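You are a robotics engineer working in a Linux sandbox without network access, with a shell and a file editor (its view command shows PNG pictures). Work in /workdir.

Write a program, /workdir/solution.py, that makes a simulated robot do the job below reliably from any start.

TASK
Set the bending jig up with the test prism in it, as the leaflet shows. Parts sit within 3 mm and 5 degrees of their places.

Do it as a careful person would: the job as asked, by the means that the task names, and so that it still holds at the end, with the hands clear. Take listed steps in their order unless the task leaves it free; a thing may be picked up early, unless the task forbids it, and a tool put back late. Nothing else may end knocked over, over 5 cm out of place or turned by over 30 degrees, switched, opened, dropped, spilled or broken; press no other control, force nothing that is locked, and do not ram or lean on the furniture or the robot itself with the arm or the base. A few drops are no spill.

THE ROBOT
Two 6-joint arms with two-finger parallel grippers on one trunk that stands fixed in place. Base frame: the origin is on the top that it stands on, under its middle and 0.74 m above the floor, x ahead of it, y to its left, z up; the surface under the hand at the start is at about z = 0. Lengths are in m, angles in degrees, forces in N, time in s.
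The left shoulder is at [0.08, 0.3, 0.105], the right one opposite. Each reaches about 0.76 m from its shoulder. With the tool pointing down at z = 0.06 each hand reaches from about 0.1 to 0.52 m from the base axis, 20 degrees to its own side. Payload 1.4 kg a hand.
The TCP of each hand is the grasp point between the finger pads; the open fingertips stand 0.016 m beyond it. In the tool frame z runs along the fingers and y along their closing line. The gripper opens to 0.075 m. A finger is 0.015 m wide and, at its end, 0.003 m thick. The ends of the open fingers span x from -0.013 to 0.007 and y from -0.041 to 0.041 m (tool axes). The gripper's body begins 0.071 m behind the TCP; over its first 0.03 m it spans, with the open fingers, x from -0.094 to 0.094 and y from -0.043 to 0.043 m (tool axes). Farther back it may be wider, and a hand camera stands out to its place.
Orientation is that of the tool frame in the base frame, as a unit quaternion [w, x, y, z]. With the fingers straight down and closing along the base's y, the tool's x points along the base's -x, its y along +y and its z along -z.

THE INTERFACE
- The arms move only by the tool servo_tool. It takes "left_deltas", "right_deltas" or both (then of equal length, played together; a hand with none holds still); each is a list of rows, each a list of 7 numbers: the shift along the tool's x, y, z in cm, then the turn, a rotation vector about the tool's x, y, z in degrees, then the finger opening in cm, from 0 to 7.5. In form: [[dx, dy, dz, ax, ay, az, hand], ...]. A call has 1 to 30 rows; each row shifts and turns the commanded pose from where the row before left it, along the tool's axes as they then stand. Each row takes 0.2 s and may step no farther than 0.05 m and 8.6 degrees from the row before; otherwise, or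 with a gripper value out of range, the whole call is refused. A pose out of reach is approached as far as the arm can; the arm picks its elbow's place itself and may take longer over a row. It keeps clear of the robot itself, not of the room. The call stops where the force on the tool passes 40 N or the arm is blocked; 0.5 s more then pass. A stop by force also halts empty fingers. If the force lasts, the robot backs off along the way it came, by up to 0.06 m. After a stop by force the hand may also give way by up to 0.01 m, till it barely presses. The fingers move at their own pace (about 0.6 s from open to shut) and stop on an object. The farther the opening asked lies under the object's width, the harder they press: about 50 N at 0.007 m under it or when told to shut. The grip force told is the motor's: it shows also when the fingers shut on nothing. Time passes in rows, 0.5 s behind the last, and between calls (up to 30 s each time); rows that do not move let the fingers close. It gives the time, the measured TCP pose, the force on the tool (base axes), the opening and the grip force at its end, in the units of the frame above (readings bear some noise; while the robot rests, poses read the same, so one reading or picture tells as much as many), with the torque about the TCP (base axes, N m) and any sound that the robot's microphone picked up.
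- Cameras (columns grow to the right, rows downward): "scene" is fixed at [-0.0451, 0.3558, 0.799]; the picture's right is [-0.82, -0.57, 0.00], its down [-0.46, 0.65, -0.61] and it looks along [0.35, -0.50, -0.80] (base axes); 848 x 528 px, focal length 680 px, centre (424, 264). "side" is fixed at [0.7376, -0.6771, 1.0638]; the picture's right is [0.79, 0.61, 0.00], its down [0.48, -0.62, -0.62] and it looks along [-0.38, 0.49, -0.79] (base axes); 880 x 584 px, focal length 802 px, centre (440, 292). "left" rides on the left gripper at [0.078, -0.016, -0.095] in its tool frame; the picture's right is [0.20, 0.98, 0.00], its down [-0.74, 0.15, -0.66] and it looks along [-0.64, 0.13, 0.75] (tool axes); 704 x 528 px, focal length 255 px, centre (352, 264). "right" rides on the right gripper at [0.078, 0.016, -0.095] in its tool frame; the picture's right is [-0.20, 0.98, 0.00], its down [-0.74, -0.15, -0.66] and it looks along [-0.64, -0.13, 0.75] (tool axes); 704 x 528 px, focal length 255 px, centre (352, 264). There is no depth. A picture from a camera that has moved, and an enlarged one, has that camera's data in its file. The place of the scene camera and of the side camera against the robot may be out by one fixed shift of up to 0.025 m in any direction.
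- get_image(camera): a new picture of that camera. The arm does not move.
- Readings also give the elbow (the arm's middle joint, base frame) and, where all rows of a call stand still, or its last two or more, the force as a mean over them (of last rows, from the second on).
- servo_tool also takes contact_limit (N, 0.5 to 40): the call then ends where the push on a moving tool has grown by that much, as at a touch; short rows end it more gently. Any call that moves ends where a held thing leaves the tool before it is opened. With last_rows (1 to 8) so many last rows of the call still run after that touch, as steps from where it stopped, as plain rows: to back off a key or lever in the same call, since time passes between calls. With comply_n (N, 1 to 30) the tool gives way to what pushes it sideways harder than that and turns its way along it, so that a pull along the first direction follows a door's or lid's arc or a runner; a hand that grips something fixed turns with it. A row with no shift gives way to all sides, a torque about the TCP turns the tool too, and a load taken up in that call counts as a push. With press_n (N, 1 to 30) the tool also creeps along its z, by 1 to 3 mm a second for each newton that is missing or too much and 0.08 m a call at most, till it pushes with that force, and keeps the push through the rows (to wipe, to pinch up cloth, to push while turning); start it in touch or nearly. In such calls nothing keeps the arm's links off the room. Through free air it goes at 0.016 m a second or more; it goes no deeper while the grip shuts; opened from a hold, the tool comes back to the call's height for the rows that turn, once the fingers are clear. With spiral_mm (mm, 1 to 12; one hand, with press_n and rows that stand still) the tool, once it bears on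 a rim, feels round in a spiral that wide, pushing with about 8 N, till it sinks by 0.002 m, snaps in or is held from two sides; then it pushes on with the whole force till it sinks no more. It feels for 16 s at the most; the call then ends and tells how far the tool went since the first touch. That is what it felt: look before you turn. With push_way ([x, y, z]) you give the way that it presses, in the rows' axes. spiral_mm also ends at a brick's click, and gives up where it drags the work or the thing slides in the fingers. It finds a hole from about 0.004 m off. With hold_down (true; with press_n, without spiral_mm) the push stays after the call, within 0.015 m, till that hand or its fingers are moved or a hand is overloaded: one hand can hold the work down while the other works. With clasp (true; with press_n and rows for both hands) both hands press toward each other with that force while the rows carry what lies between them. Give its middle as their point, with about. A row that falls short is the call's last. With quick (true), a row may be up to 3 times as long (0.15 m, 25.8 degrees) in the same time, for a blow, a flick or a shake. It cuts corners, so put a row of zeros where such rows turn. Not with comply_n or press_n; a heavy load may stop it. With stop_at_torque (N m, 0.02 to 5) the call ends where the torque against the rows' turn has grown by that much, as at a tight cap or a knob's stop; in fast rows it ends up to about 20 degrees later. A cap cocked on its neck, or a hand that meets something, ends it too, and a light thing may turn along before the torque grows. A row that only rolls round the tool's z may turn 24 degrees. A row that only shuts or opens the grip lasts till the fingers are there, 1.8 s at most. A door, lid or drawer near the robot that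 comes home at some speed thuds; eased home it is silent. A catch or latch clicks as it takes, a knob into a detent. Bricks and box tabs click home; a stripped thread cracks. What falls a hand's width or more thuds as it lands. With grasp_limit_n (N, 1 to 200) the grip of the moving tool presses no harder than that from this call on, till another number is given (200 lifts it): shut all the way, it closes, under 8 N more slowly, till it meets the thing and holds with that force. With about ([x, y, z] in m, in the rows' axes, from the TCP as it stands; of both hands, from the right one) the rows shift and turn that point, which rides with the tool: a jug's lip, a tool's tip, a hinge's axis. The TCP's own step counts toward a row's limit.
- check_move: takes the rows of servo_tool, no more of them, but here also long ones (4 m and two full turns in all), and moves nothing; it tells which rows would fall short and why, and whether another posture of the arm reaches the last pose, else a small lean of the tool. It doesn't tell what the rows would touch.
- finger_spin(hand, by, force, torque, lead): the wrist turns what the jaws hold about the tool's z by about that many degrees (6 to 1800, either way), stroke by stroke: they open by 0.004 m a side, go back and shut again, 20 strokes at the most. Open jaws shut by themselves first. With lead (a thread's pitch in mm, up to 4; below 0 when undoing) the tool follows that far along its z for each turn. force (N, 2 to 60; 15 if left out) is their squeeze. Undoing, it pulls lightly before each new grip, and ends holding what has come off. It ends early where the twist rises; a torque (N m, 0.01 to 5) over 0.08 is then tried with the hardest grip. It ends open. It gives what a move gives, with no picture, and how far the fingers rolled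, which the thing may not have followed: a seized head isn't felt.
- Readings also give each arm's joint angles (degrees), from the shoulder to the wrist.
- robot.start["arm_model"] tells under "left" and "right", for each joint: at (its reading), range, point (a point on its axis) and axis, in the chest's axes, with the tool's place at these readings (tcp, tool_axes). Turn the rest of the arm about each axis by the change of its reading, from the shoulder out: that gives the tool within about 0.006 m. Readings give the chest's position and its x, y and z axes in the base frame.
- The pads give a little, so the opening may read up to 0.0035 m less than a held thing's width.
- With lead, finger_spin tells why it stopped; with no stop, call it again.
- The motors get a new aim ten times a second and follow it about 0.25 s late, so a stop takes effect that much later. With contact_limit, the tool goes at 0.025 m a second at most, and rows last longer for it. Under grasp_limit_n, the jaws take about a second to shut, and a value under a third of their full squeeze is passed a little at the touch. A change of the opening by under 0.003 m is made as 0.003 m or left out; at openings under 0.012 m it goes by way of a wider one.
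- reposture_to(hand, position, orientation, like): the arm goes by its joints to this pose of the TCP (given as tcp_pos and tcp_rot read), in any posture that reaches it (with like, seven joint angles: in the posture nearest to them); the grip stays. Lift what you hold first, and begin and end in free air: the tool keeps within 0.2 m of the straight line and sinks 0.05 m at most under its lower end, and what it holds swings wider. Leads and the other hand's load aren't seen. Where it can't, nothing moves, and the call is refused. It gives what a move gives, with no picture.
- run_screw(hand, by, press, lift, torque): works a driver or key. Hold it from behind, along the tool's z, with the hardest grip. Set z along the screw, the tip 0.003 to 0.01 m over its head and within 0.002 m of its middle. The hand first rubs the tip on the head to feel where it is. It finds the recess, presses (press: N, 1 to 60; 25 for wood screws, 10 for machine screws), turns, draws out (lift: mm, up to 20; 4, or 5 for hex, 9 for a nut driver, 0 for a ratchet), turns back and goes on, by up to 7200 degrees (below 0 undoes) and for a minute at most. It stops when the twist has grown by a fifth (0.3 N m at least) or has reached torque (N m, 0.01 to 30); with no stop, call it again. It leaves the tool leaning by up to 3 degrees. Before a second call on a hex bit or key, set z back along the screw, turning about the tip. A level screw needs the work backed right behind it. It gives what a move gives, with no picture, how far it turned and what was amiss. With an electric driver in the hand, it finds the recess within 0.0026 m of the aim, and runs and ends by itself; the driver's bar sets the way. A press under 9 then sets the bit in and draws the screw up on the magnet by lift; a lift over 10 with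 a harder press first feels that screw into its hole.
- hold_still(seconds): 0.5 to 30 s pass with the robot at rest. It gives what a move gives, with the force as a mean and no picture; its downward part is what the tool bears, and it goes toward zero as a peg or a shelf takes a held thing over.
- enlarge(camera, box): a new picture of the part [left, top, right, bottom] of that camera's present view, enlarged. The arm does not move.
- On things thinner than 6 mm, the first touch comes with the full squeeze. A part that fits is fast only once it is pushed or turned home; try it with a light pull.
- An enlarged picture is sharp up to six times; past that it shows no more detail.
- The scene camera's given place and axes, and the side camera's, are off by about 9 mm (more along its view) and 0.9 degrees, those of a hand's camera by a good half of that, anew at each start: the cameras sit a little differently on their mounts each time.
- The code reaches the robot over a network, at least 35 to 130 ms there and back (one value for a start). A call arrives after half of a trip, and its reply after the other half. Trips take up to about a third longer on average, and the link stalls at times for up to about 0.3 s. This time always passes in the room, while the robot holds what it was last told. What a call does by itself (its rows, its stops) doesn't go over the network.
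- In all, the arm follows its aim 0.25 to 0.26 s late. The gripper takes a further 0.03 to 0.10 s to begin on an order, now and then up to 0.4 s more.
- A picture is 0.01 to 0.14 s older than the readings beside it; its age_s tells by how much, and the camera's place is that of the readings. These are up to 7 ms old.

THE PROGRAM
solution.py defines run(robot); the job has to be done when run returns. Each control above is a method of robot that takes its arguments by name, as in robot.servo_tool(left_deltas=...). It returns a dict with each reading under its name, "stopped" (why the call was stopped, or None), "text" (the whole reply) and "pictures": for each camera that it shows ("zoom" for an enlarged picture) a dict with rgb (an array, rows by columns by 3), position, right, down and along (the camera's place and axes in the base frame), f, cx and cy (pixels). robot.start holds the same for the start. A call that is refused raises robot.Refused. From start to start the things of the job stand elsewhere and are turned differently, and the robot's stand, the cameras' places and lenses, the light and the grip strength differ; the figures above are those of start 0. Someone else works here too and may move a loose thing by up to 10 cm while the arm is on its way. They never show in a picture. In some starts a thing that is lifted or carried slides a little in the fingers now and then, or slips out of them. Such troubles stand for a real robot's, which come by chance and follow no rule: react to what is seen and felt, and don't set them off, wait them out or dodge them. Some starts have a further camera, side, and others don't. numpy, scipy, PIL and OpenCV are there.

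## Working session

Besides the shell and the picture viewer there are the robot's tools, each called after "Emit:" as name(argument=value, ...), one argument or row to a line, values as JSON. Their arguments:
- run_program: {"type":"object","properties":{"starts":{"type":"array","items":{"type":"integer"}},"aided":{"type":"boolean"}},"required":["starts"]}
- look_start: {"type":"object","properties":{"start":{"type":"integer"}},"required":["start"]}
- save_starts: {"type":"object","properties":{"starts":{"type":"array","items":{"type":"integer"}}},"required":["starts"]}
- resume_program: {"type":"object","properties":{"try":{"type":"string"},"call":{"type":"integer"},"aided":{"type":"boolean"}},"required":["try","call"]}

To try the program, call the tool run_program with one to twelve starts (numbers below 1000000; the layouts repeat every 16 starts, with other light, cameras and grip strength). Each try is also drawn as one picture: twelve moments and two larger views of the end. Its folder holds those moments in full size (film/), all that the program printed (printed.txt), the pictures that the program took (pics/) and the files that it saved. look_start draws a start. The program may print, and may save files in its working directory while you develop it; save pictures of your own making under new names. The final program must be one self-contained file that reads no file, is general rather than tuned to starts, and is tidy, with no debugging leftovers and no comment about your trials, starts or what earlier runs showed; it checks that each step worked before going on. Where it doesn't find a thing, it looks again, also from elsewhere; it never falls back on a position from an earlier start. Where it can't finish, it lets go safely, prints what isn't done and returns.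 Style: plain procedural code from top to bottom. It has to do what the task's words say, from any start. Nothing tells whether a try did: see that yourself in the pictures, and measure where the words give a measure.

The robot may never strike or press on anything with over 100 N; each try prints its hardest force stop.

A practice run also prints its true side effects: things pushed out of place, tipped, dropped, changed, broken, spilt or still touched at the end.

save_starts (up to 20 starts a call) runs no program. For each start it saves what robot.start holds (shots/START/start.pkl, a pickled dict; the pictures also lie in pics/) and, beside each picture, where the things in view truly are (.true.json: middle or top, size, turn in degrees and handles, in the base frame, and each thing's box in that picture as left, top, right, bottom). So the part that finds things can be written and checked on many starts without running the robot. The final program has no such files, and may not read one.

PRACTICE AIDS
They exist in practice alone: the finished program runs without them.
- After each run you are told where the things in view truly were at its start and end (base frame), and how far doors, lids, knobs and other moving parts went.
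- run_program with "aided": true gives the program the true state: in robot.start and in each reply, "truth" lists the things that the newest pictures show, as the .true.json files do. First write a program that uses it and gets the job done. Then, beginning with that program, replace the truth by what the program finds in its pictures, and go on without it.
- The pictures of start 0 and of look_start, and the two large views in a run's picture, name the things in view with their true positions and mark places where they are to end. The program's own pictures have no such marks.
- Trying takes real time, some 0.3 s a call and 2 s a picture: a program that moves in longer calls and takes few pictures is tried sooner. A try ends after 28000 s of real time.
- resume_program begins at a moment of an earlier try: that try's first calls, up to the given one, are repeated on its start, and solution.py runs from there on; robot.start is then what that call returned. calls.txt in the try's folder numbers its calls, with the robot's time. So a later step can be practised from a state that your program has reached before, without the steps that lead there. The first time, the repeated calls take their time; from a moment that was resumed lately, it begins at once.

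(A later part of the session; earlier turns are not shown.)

View /tmp/m0.png

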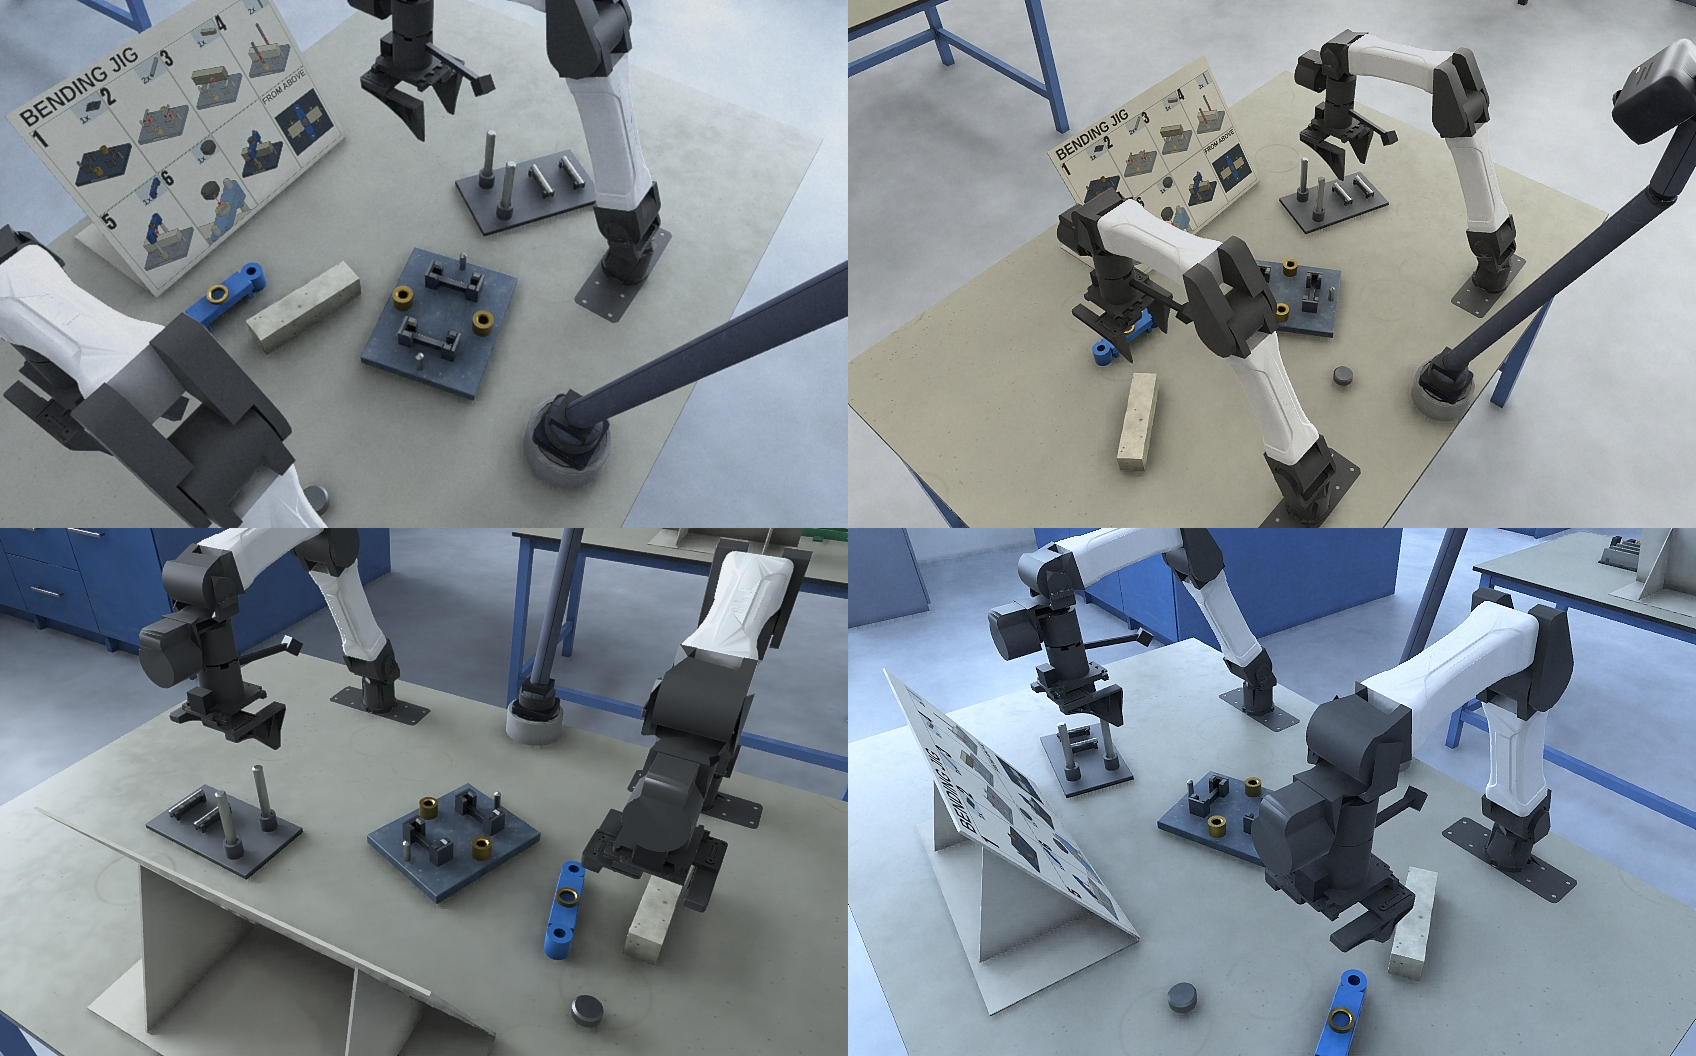

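View /tmp/m1.png

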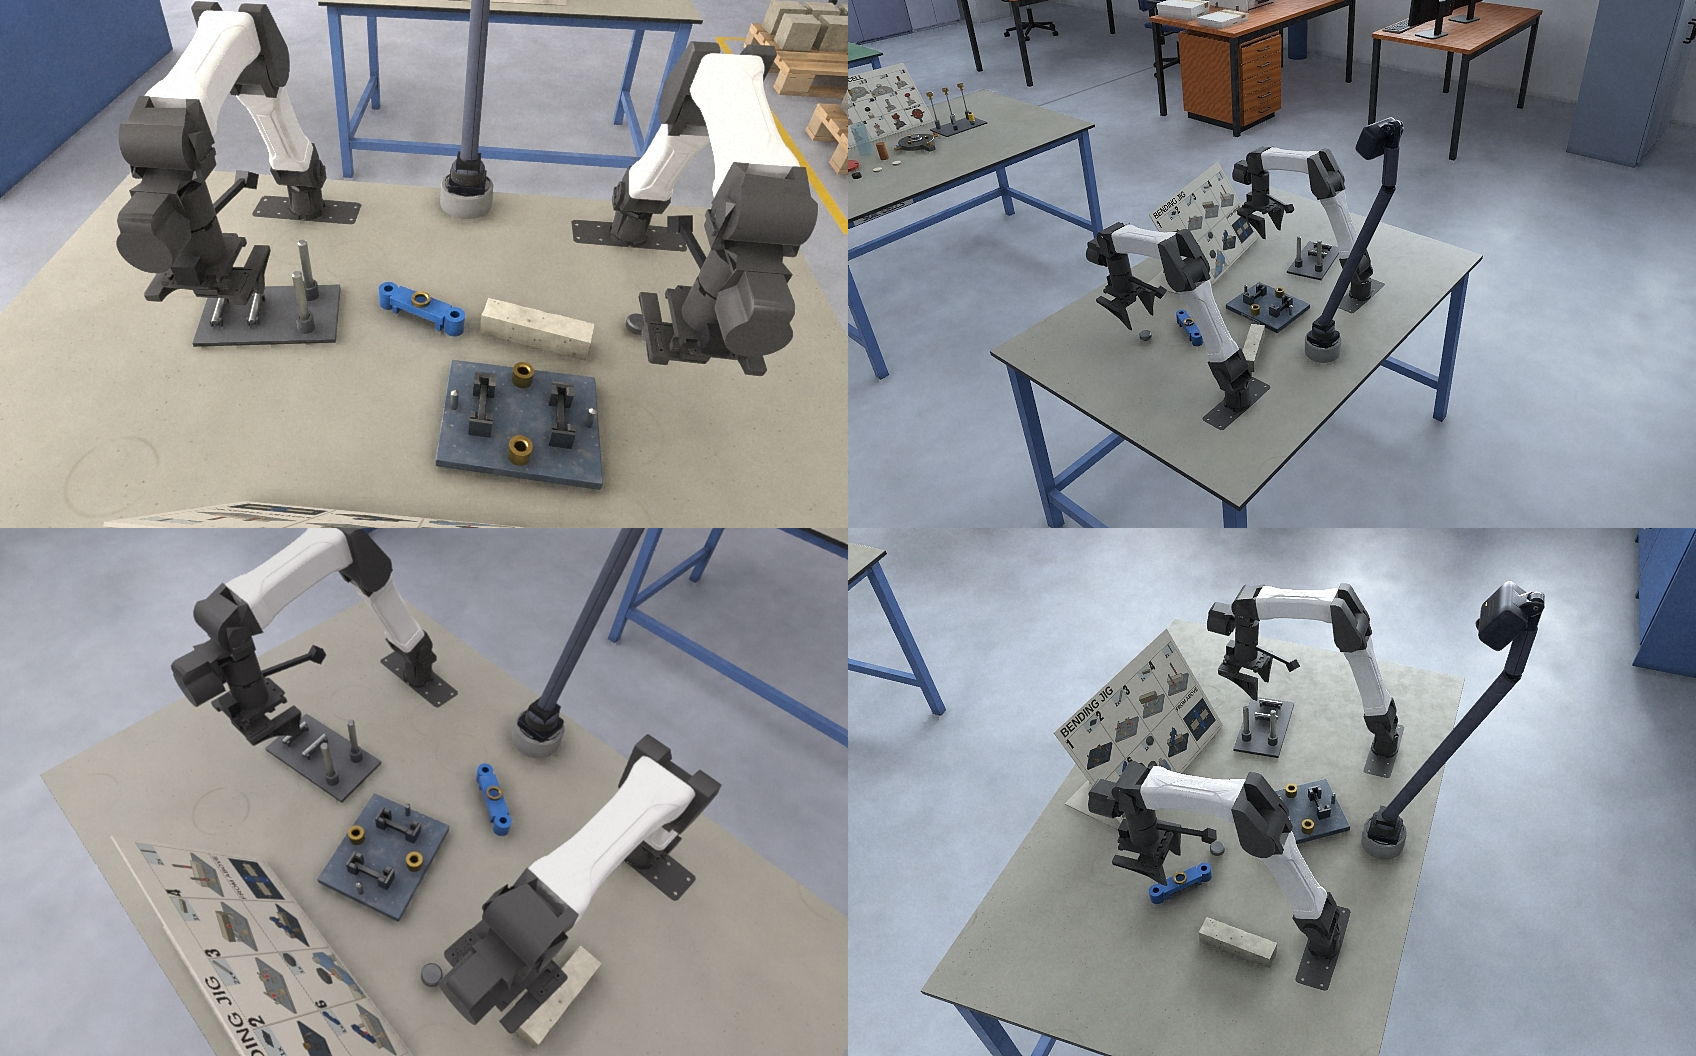

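View /tmp/m2.png

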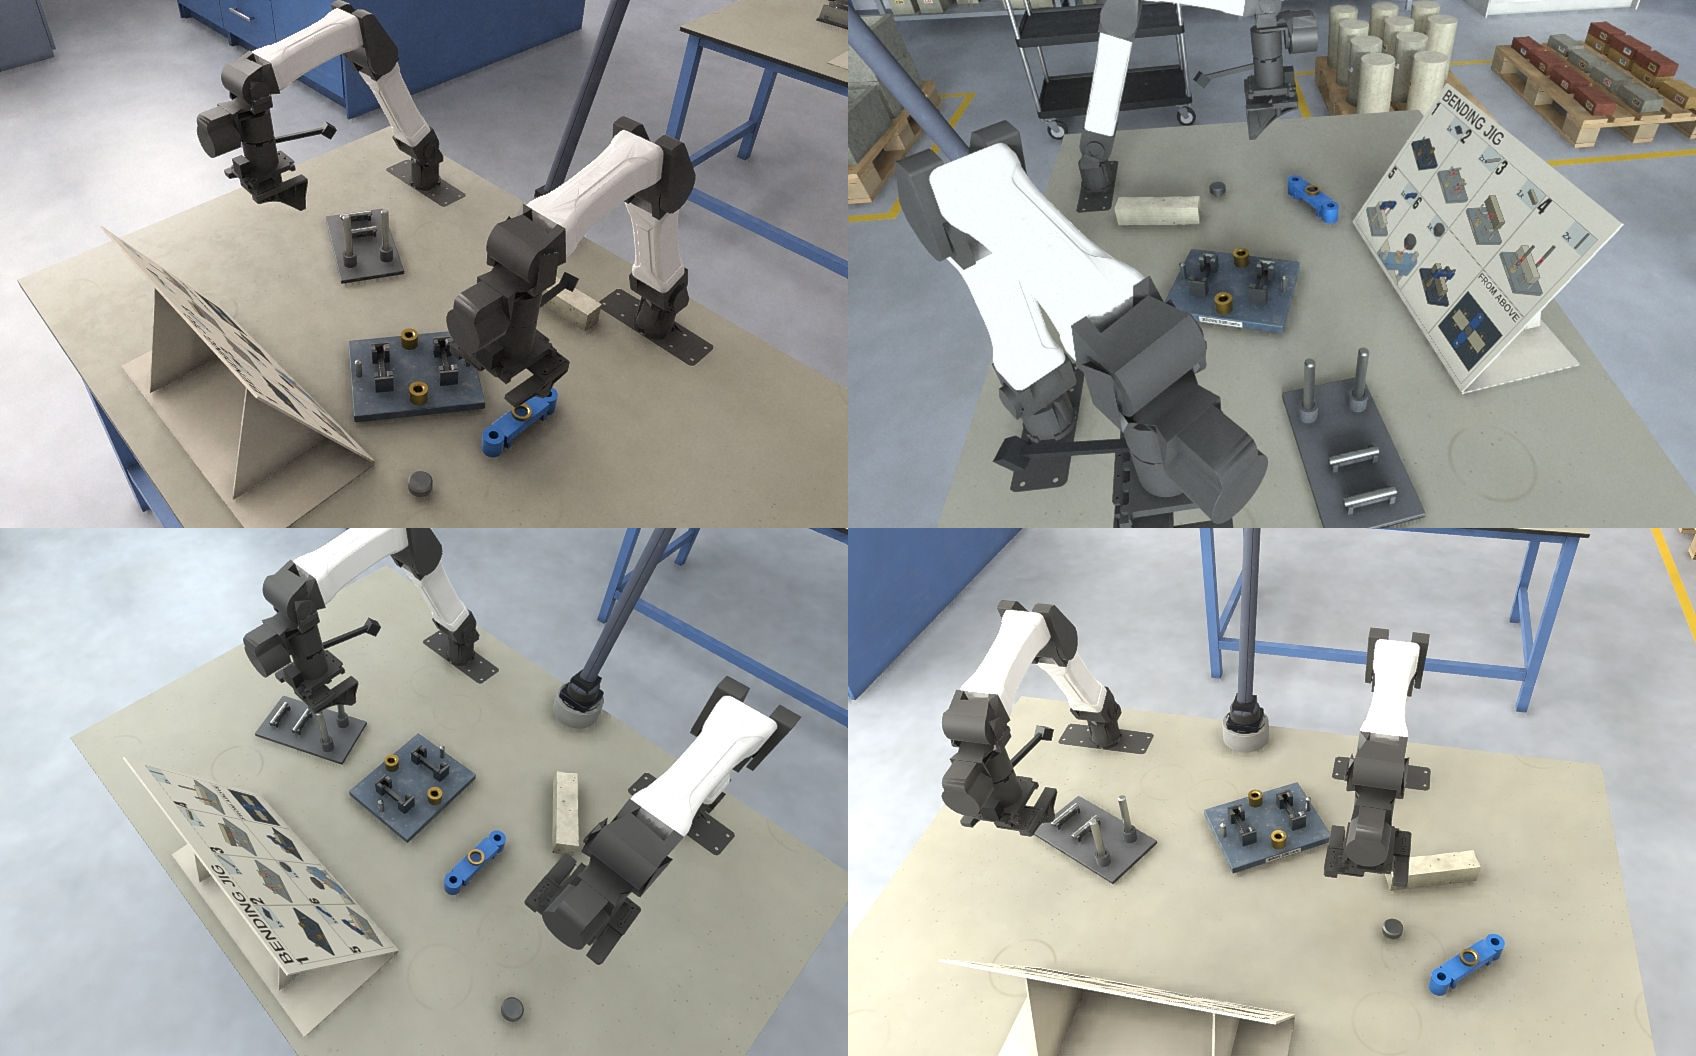

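View /tmp/m3.png

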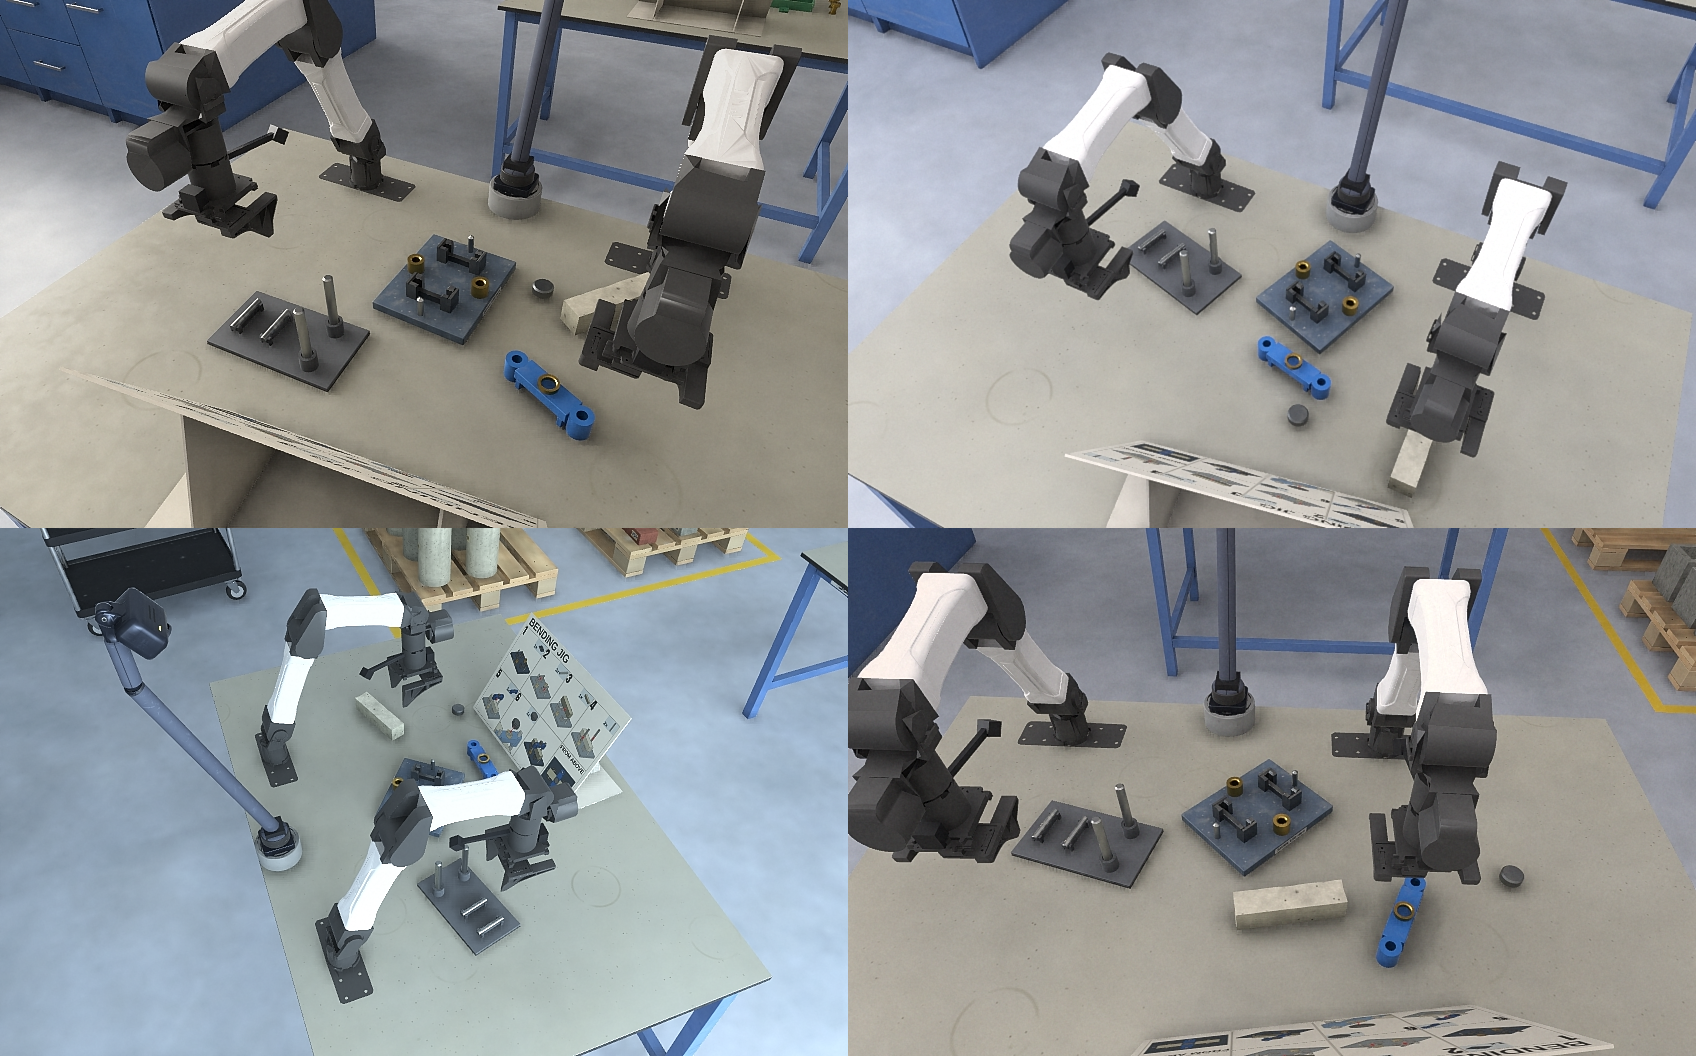

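```bash
cd /workdir; cat > solution.py <<'EOF'
from PIL import Image
def run(robot):
    boxes={'l1':[20,90,150,200],'l2':[100,40,230,160],'l3':[170,10,290,125],'l4':[220,0,320,90],'l5':[90,170,220,290],'l6':[160,130,270,250],'l7':[225,85,345,200],
    'base':[350,240,530,410],'b2':[385,300,475,380],'b3':[415,240,505,340],'board':[450,120,600,240],'ro':[520,145,595,205],'cross':[180,250,275,335]}
    for k,b in boxes.items():
        r=robot.enlarge(camera='scene',box=b)
        p=r['pictures']['zoom']
        print(k,p['rgb'].shape,{a:p[a] for a in p if a!='rgb'})
        Image.fromarray(p['rgb']).save(f'z_{k}.png')
    print(r.keys())
    print(r['text'])
EOF
```

```text
(no output)
```

Emit:
run_program(
  starts=[0],
)

```text
start 0: the program ran to its end; ended at 6 s after 13 calls; force stops 0; side effects: none; picture: runs/002_start0/film.png
truly, at the start (base frame, m): bending jig base middle [0.227, -0.064, 0.026], turned 105.0 degrees; support roller middle [0.241, -0.365, 0.021], turned -124.0 degrees; guide column middle [0.257, -0.279, 0.063], turned -124.0 degrees; support roller middle [0.21, -0.41, 0.021], turned -124.0 degrees; guide column middle [0.315, -0.318, 0.063], turned -124.0 degrees; test prism middle [0.389, 0.035, 0.02], turned 74.0 degrees; crosshead middle [0.493, 0.097, 0.019], turned 174.0 degrees; pressure pad middle [0.205, 0.231, 0.011], turned 174.0 degrees; jig parts board middle [0.252, -0.348, 0.016], turned -124.0 degrees; leaflet middle [0.676, -0.071, 0.133], turned -91.0 degrees
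truly, at the end (base frame, m): bending jig base middle [0.227, -0.064, 0.026], turned 105.0 degrees; support roller middle [0.241, -0.365, 0.021], turned -124.0 degrees; guide column middle [0.257, -0.279, 0.063], turned -124.0 degrees; support roller middle [0.21, -0.41, 0.021], turned -124.0 degrees; guide column middle [0.315, -0.318, 0.063], turned -124.0 degrees; test prism middle [0.389, 0.035, 0.02], turned 74.0 degrees; crosshead middle [0.493, 0.097, 0.019], turned 174.0 degrees; pressure pad middle [0.205, 0.231, 0.011], turned 174.0 degrees; jig parts board middle [0.252, -0.348, 0.016], turned -124.0 degrees; leaflet middle [0.676, -0.071, 0.133], turned -91.0 degrees
': 3986.3, 'cx': 1327.5, 'cy': 1548.8, 'age_s': 0.031}
l5 (528, 848, 3) {'position': array([-0.0451,  0.3558,  0.799 ]), 'right': array([-0.8199, -0.5726,  0.    ]), 'down': array([-0.4553,  0.652 , -0.6063]), 'along': array([ 0.3471, -0.497 , -0.7953]), 'f': 2989.7, 'cx': 1607.6, 'cy': 413.6, 'age_s': 0.043}
l6 (528, 848, 3) {'position': array([-0.0451,  0.3558,  0.799 ]), 'right': array([-0.8199, -0.5726,  0.    ]), 'down': array([-0.4553,  0.652 , -0.6063]), 'along': array([ 0.3471, -0.497 , -0.7953]), 'f': 2989.7, 'cx': 1343.6, 'cy': 589.6, 'age_s': 0.038}
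l7 (528, 848, 3) {'position': array([-0.0451,  0.3558,  0.799 ]), 'right': array([-0.8199, -0.5726,  0.    ]), 'down': array([-0.4553,  0.652 , -0.6063]), 'along': array([ 0.3471, -0.497 , -0.7953]), 'f': 3119.7, 'cx': 1062.2, 'cy': 821.8, 'age_s': 0.029}
base (528, 848, 3) {'position': array([-0.0451,  0.3558,  0.799 ]), 'right': array([-0.8199, -0.5726,  0.    ]), 'down': array([-0.4553,  0.652 , -0.6063]), 'along': array([ 0.3471, -0.497 , -0.7953]), 'f': 2110.4, 'cx': 374.3, 'cy': 74.5, 'age_s': 0.051}
b2 (528, 848, 3) {'position': array([-0.0451,  0.3558,  0.799 ]), 'right': array([-0.8199, -0.5726,  0.    ]), 'down': array([-0.4553,  0.652 , -0.6063]), 'along': array([ 0.3471, -0.497 , -0.7953]), 'f': 4484.6, 'cx': 384.4, 'cy': -237.6, 'age_s': 0.035}
b3 (528, 848, 3) {'position': array([-0.0451,  0.3558,  0.799 ]), 'right': array([-0.8199, -0.5726,  0.    ]), 'down': array([-0.4553,  0.652 , -0.6063]), 'along': array([ 0.3471, -0.497 , -0.7953]), 'f': 3587.7, 'cx': 233.9, 'cy': 126.7, 'age_s': 0.037}
board (528, 848, 3) {'position': array([-0.0451,  0.3558,  0.799 ]), 'right': array([-0.8199, -0.5726,  0.    ]), 'down': array([-0.4553,  0.652 , -0.6063]), 'along': array([ 0.3471, -0.497 , -0.7953]), 'f': 2989.7, 'cx': -20.4, 'cy': 633.6, 'age_s': 0.028}
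ro (528, 848, 3) {'position': array([-0.0451,  0.3558,  0.799 ]), 'right': array([-0.8199, -0.5726,  0.    ]), 'down': array([-0.4553,  0.652 , -0.6063]), 'along': array([ 0.3471, -0.497 , -0.7953]), 'f': 5979.5, 'cx': -750.8, 'cy': 1047.2, 'age_s': 0.04}
cross (528, 848, 3) {'position': array([-0.0451,  0.3558,  0.799 ]), 'right': array([-0.8199, -0.5726,  0.    ]), 'down': array([-0.4553,  0.652 , -0.6063]), 'along': array([ 0.3471, -0.497 , -0.7953]), 'f': 4220.8, 'cx': 1644.6, 'cy': 87.0, 'age_s': 0.028}
dict_keys(['stopped', 'text', '6.21 times; it has an f, cx and cy of its own', 'pictures'])
6.21 times; it has an f, cx and cy of its own
```

```bash
cd /workdir; ls runs/002_start0 runs/002_start0/*/ | head -80; cat > mont.py <<'EOF'
import sys
from PIL import Image
def mont(files,out,cols=2,scale=1.0):
    ims=[Image.open(f).convert('RGB') for f in files]
    W=int(max(i.width for i in ims)*scale);H=int(max(i.height for i in ims)*scale)
    rows=(len(ims)+cols-1)//cols
    m=Image.new('RGB',(W*cols,H*rows))
    for k,i in enumerate(ims):
        m.paste(i.resize((int(i.width*scale),int(i.height*scale)),Image.LANCZOS),((k%cols)*W,(k//cols)*H))
    m.save(out)
if __name__=='__main__':
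    mont(sys.argv[4:],sys.argv[1],int(sys.argv[2]),float(sys.argv[3]))
EOF
cd runs/002_start0; D=$(dirname $(find . -name z_l1.png)); python3 ../../mont.py /tmp/a.png 2 1 $D/z_l2.png $D/z_l3.png $D/z_l4.png $D/z_l5.png $D/z_l6.png $D/z_l7.png;  python3 ../../mont.py /tmp/b.png 2 1 $D/z_base.png $D/z_b2.png $D/z_b3.png $D/z_board.png $D/z_ro.png $D/z_cross.png
```

```text
runs/002_start0:
calls.txt
film
film.png
pics
printed.txt
solution.py
z_b2.png
z_b3.png
z_base.png
z_board.png
z_cross.png
z_l1.png
z_l2.png
z_l3.png
z_l4.png
z_l5.png
z_l6.png
z_l7.png
z_ro.png

runs/002_start0/film/:
00_0s.png
01_0s.png
02_0s.png
03_5s.png
04_5s.png
05_5s.png
06_5s.png
07_5s.png
08_5s.png
09_6s.png
10_6s.png
11_6s.png

runs/002_start0/pics/:
000_left.json
000_left.png
000_right.json
000_right.png
000_scene.json
000_scene.png
000_side.json
000_side.png
001_zoom.json
001_zoom.png
002_zoom.json
002_zoom.png
003_zoom.json
003_zoom.png
004_zoom.json
004_zoom.png
005_zoom.json
005_zoom.png
006_zoom.json
006_zoom.png
007_zoom.json
007_zoom.png
008_zoom.json
008_zoom.png
009_zoom.json
009_zoom.png
010_zoom.json
010_zoom.png
011_zoom.json
011_zoom.png
012_zoom.json
012_zoom.png
014_zoom.json
014_zoom.png
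```

View /tmp/a.png

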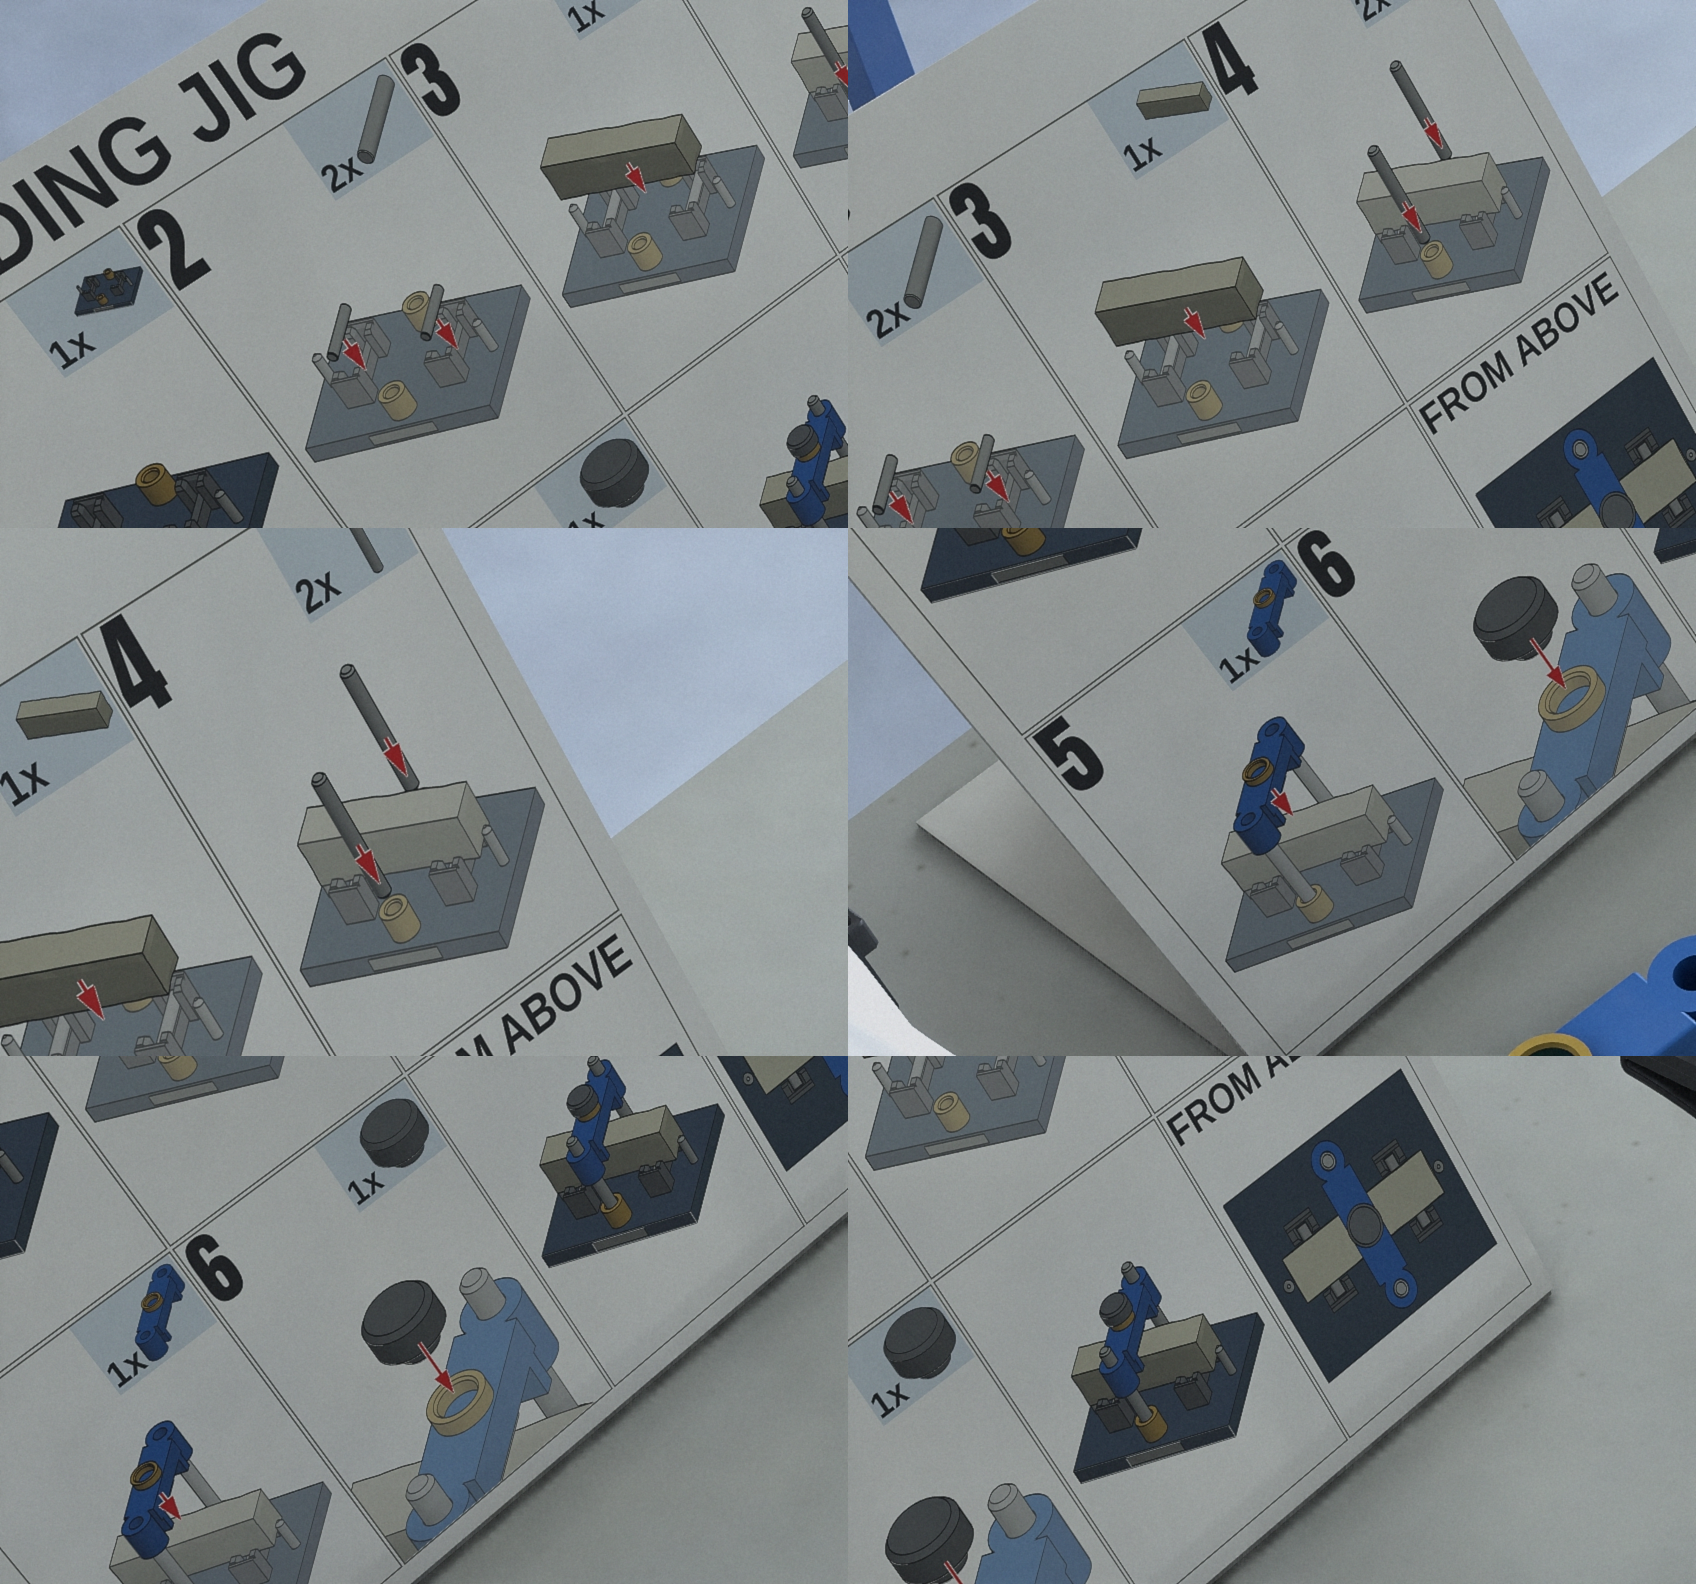

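View /tmp/b.png

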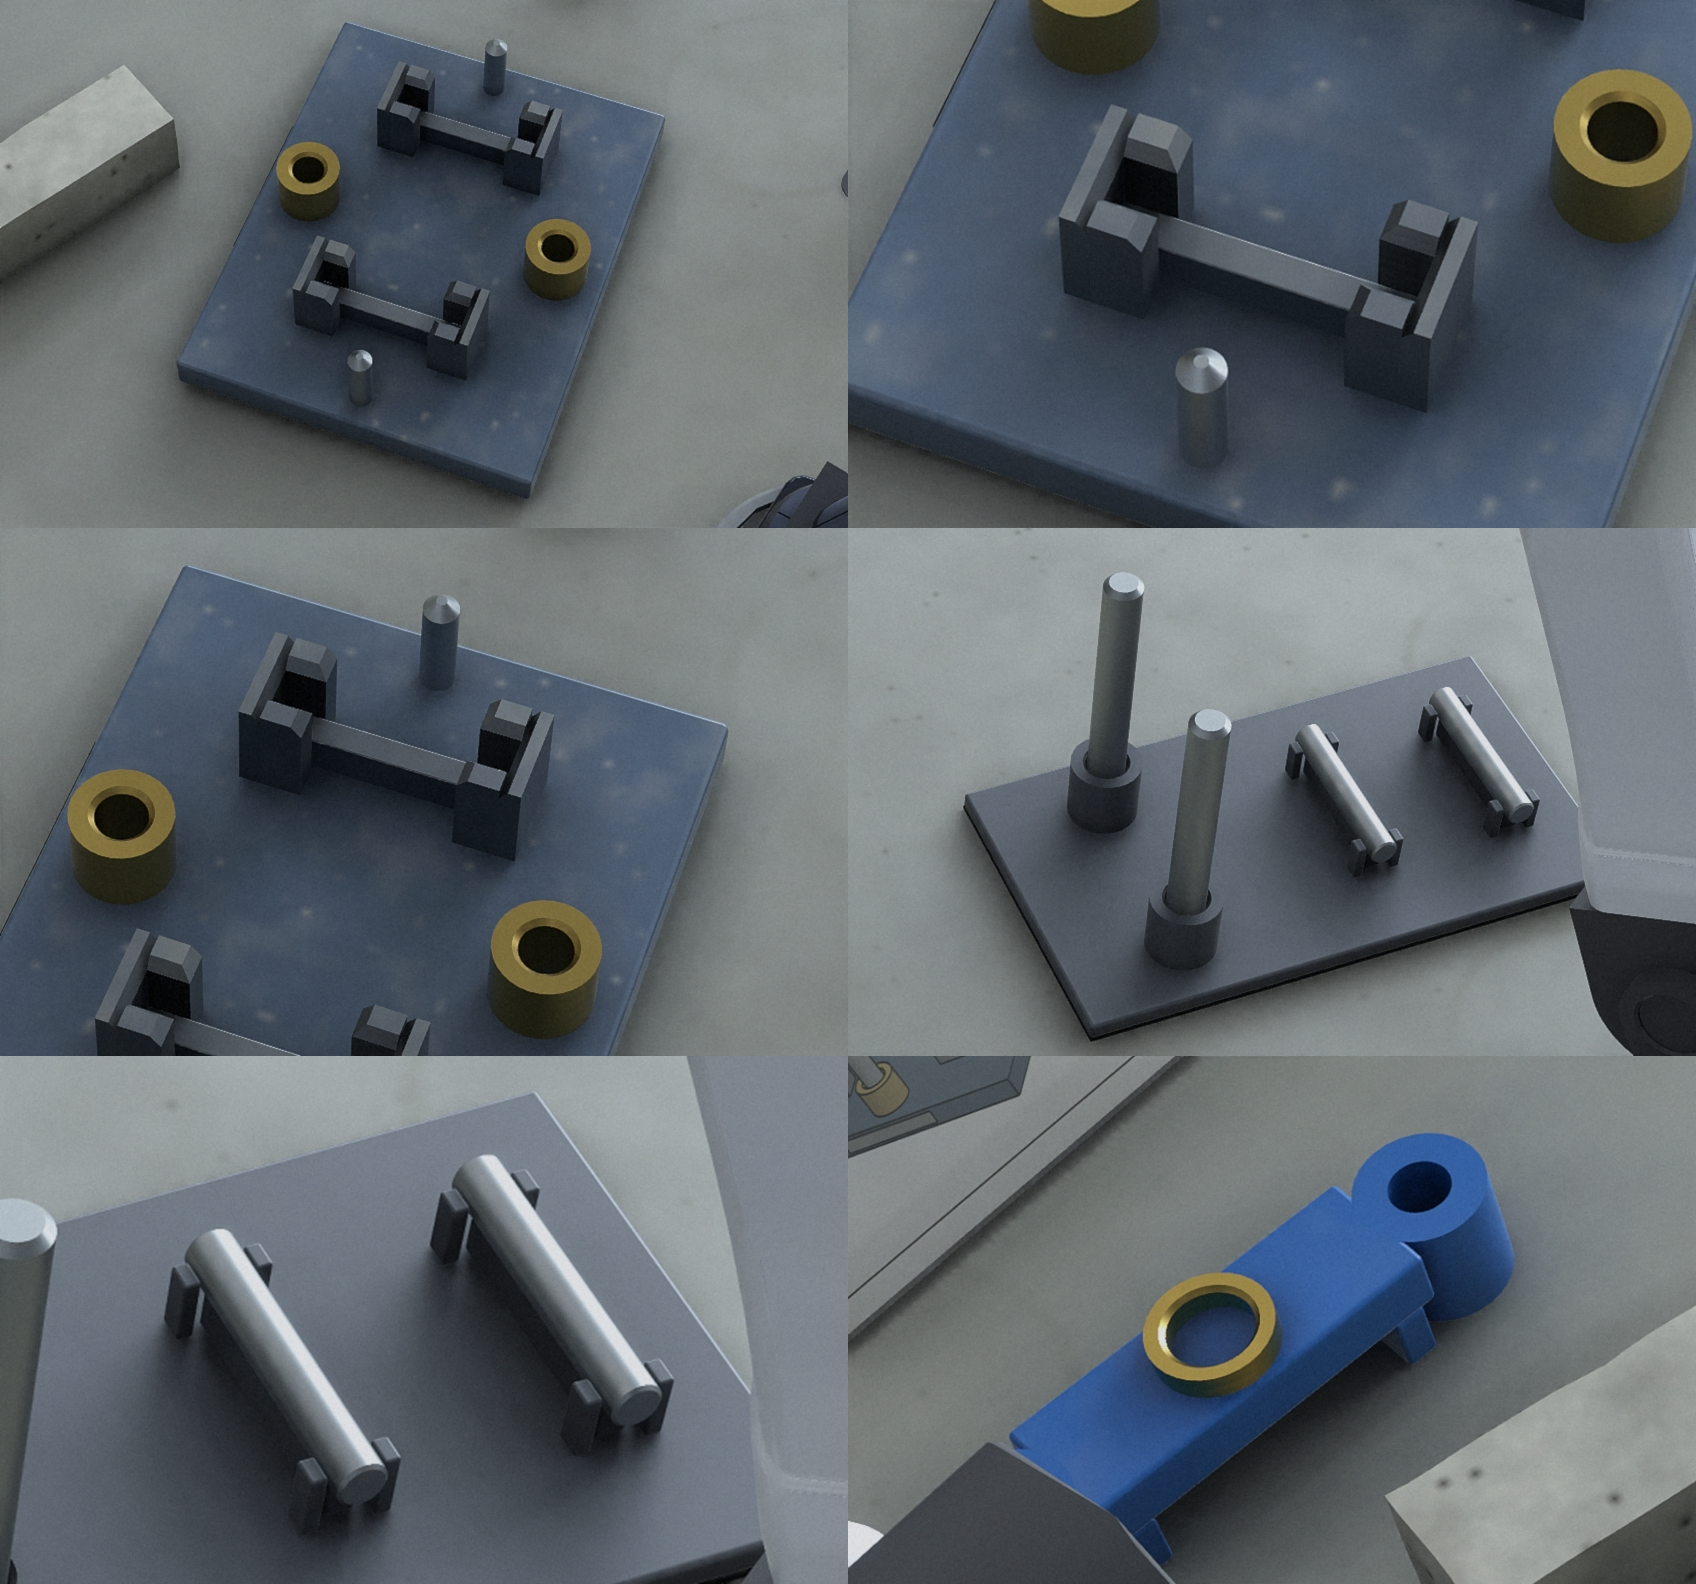

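```bash
cd /workdir; cat > solution.py <<'EOF'
import numpy as np, pickle
from scipy.spatial.transform import Rotation as Ro
def run(robot):
    print(robot.start['truth'])
    def show(tag,r,h='left'):
        q=r[h+'_tcp_rot']; R=Ro.from_quat([q[1],q[2],q[3],q[0]]).as_matrix()
        print(tag,r['t'],r[h+'_tcp_pos'],np.round(np.degrees(Ro.from_matrix(R@np.diag([-1,1,-1])).as_rotvec()),2),r[h+'_joint angles'],r[h+'_contact_force'],r['stopped'])
    r=robot.servo_tool(left_deltas=[[0,0,0,0,0,0,7.5]])
    print(r['text']); print(r.keys(), r['pictures'].keys() if 'pictures' in r else None)
    for i in range(2):
        show('zero',robot.servo_tool(left_deltas=[[0,0,0,0,0,0,7.5]]))
    for ax in range(3):
        for s,n in ((1,8),(-1,12),(1,4)):
            for i in range(n):
                row=[0,0,0,0,0,0,7.5]; row[ax]=0.15*s
                show(f'ax{ax} {s}',robot.servo_tool(left_deltas=[row]))
    show('hold',robot.hold_still(seconds=2))
    print(robot.check_move(left_deltas=[[-30,0,0,0,0,0,7.5]]))
    r=robot.get_image(camera='left'); print(r.keys(), r['text'])
    r=robot.enlarge(camera='left',box=[200,150,500,400]); print(r.keys(), r['text'],{k:v for k,v in r['pictures']['zoom'].items() if k!='rgb'},r['pictures']['zoom']['rgb'].shape)
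EOF
```

```text
(no output)
```

Emit:
run_program(
  starts=[0],
  aided=true,
)

```text
start 0: the program ran to its end; ended at 68 s after 79 calls; force stops 0; side effects: none; picture: runs/003_start0/film.png
truly, at the start (base frame, m): bending jig base middle [0.227, -0.064, 0.026], turned 105.0 degrees; support roller middle [0.241, -0.365, 0.021], turned -124.0 degrees; guide column middle [0.257, -0.279, 0.063], turned -124.0 degrees; support roller middle [0.21, -0.41, 0.021], turned -124.0 degrees; guide column middle [0.315, -0.318, 0.063], turned -124.0 degrees; test prism middle [0.389, 0.035, 0.02], turned 74.0 degrees; crosshead middle [0.493, 0.097, 0.019], turned 174.0 degrees; pressure pad middle [0.205, 0.231, 0.011], turned 174.0 degrees; jig parts board middle [0.252, -0.348, 0.016], turned -124.0 degrees; leaflet middle [0.676, -0.071, 0.133], turned -91.0 degrees
truly, at the end (base frame, m): bending jig base middle [0.227, -0.064, 0.026], turned 105.0 degrees; support roller middle [0.241, -0.365, 0.021], turned -124.0 degrees; guide column middle [0.257, -0.279, 0.063], turned -124.0 degrees; support roller middle [0.21, -0.41, 0.021], turned -124.0 degrees; guide column middle [0.315, -0.318, 0.063], turned -124.0 degrees; test prism middle [0.389, 0.035, 0.02], turned 74.0 degrees; crosshead middle [0.493, 0.097, 0.019], turned 174.0 degrees; pressure pad middle [0.205, 0.231, 0.011], turned 174.0 degrees; jig parts board middle [0.252, -0.348, 0.016], turned -124.0 degrees; leaflet middle [0.676, -0.071, 0.133], turned -91.0 degrees
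2935, 0.118] [-0.57  1.95  0.34] [0.7, 25.5, 0.0, 75.3, 81.3, 89.4, 0.9] [3.9, -0.6, 1.6] None
hold 67.3 [0.3928, 0.2936, 0.118] [-0.57  2.06  0.34] [0.7, 25.5, 0.0, 75.3, 81.3, 89.4, 0.9] [3.8, -1.6, 2.6] None
{'stopped': None, 'text': 'left hand would fall short: row 1 (row 1: joint 4 at its end (1 is at the shoulder); short by 0.249 m and 0.0 degrees; no clear posture reaches the last pose from here)', 'left hand would fall short': 'row 1 (row 1: joint 4 at its end (1 is at the shoulder); short by 0.249 m and 0.0 degrees; no clear posture reaches the last pose from here)', 'truth': [{'name': 'bending jig base', 'centre': [0.227, -0.064, 0.026], 'size': [0.2, 0.16, 0.052], 'yaw': 105.0, 'tilt': 0, 'foot_top_z': [0.0, 0.052]}, {'name': 'support roller', 'centre': [0.241, -0.365, 0.021], 'size': [0.01, 0.064, 0.01], 'yaw': -124.0, 'tilt': 0, 'foot_top_z': [0.016, 0.026]}, {'name': 'guide column', 'centre': [0.257, -0.279, 0.063], 'size': [0.014, 0.014, 0.11], 'yaw': -124.0, 'tilt': 0, 'foot_top_z': [0.008, 0.118]}, {'name': 'support roller', 'centre': [0.21, -0.41, 0.021], 'size': [0.01, 0.064, 0.01], 'yaw': -124.0, 'tilt': 0, 'foot_top_z': [0.016, 0.026]}, {'name': 'guide column', 'centre': [0.315, -0.318, 0.063], 'size': [0.014, 0.014, 0.11], 'yaw': -124.0, 'tilt': 0, 'foot_top_z': [0.008, 0.118]}, {'name': 'test prism', 'centre': [0.389, 0.035, 0.02], 'size': [0.16, 0.04, 0.04], 'yaw': 74.0, 'tilt': 0, 'foot_top_z': [0.0, 0.04]}, {'name': 'crosshead', 'centre': [0.493, 0.097, 0.019], 'size': [0.032, 0.145, 0.039], 'yaw': 174.0, 'tilt': 0, 'foot_top_z': [0.0, 0.039]}, {'name': 'pressure pad', 'centre': [0.205, 0.231, 0.011], 'size': [0.034, 0.034, 0.022], 'yaw': 174.0, 'tilt': 0, 'foot_top_z': [0.0, 0.022]}, {'name': 'jig parts board', 'centre': [0.252, -0.348, 0.016],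 'size': [0.21, 0.12, 0.032], 'yaw': -124.0, 'tilt': 0, 'foot_top_z': [0.0, 0.032]}, {'name': 'leaflet', 'centre': [0.676, -0.071, 0.133], 'size': [0.42, 0.193, 0.265], 'yaw': -91.0, 'tilt': 0, 'foot_top_z': [0.0, 0.265]}], 'pictures': {}}
dict_keys(['stopped', 'text', 'taken', 'truth', 'pictures']) taken
dict_keys(['stopped', 'text', '2.11 times; it has an f, cx and cy of its own', 'truth', 'pictures']) 2.11 times; it has an f, cx and cy of its own {'position': array([0.3185, 0.2789, 0.2149]), 'right': array([-0.2089,  0.978 , -0.0049]), 'down': array([0.7604, 0.1656, 0.6279]), 'along': array([ 0.6149,  0.1274, -0.7783]), 'f': 539.2, 'cx': 356.2, 'cy': 240.8, 'age_s': 0.032} (528, 704, 3)
```

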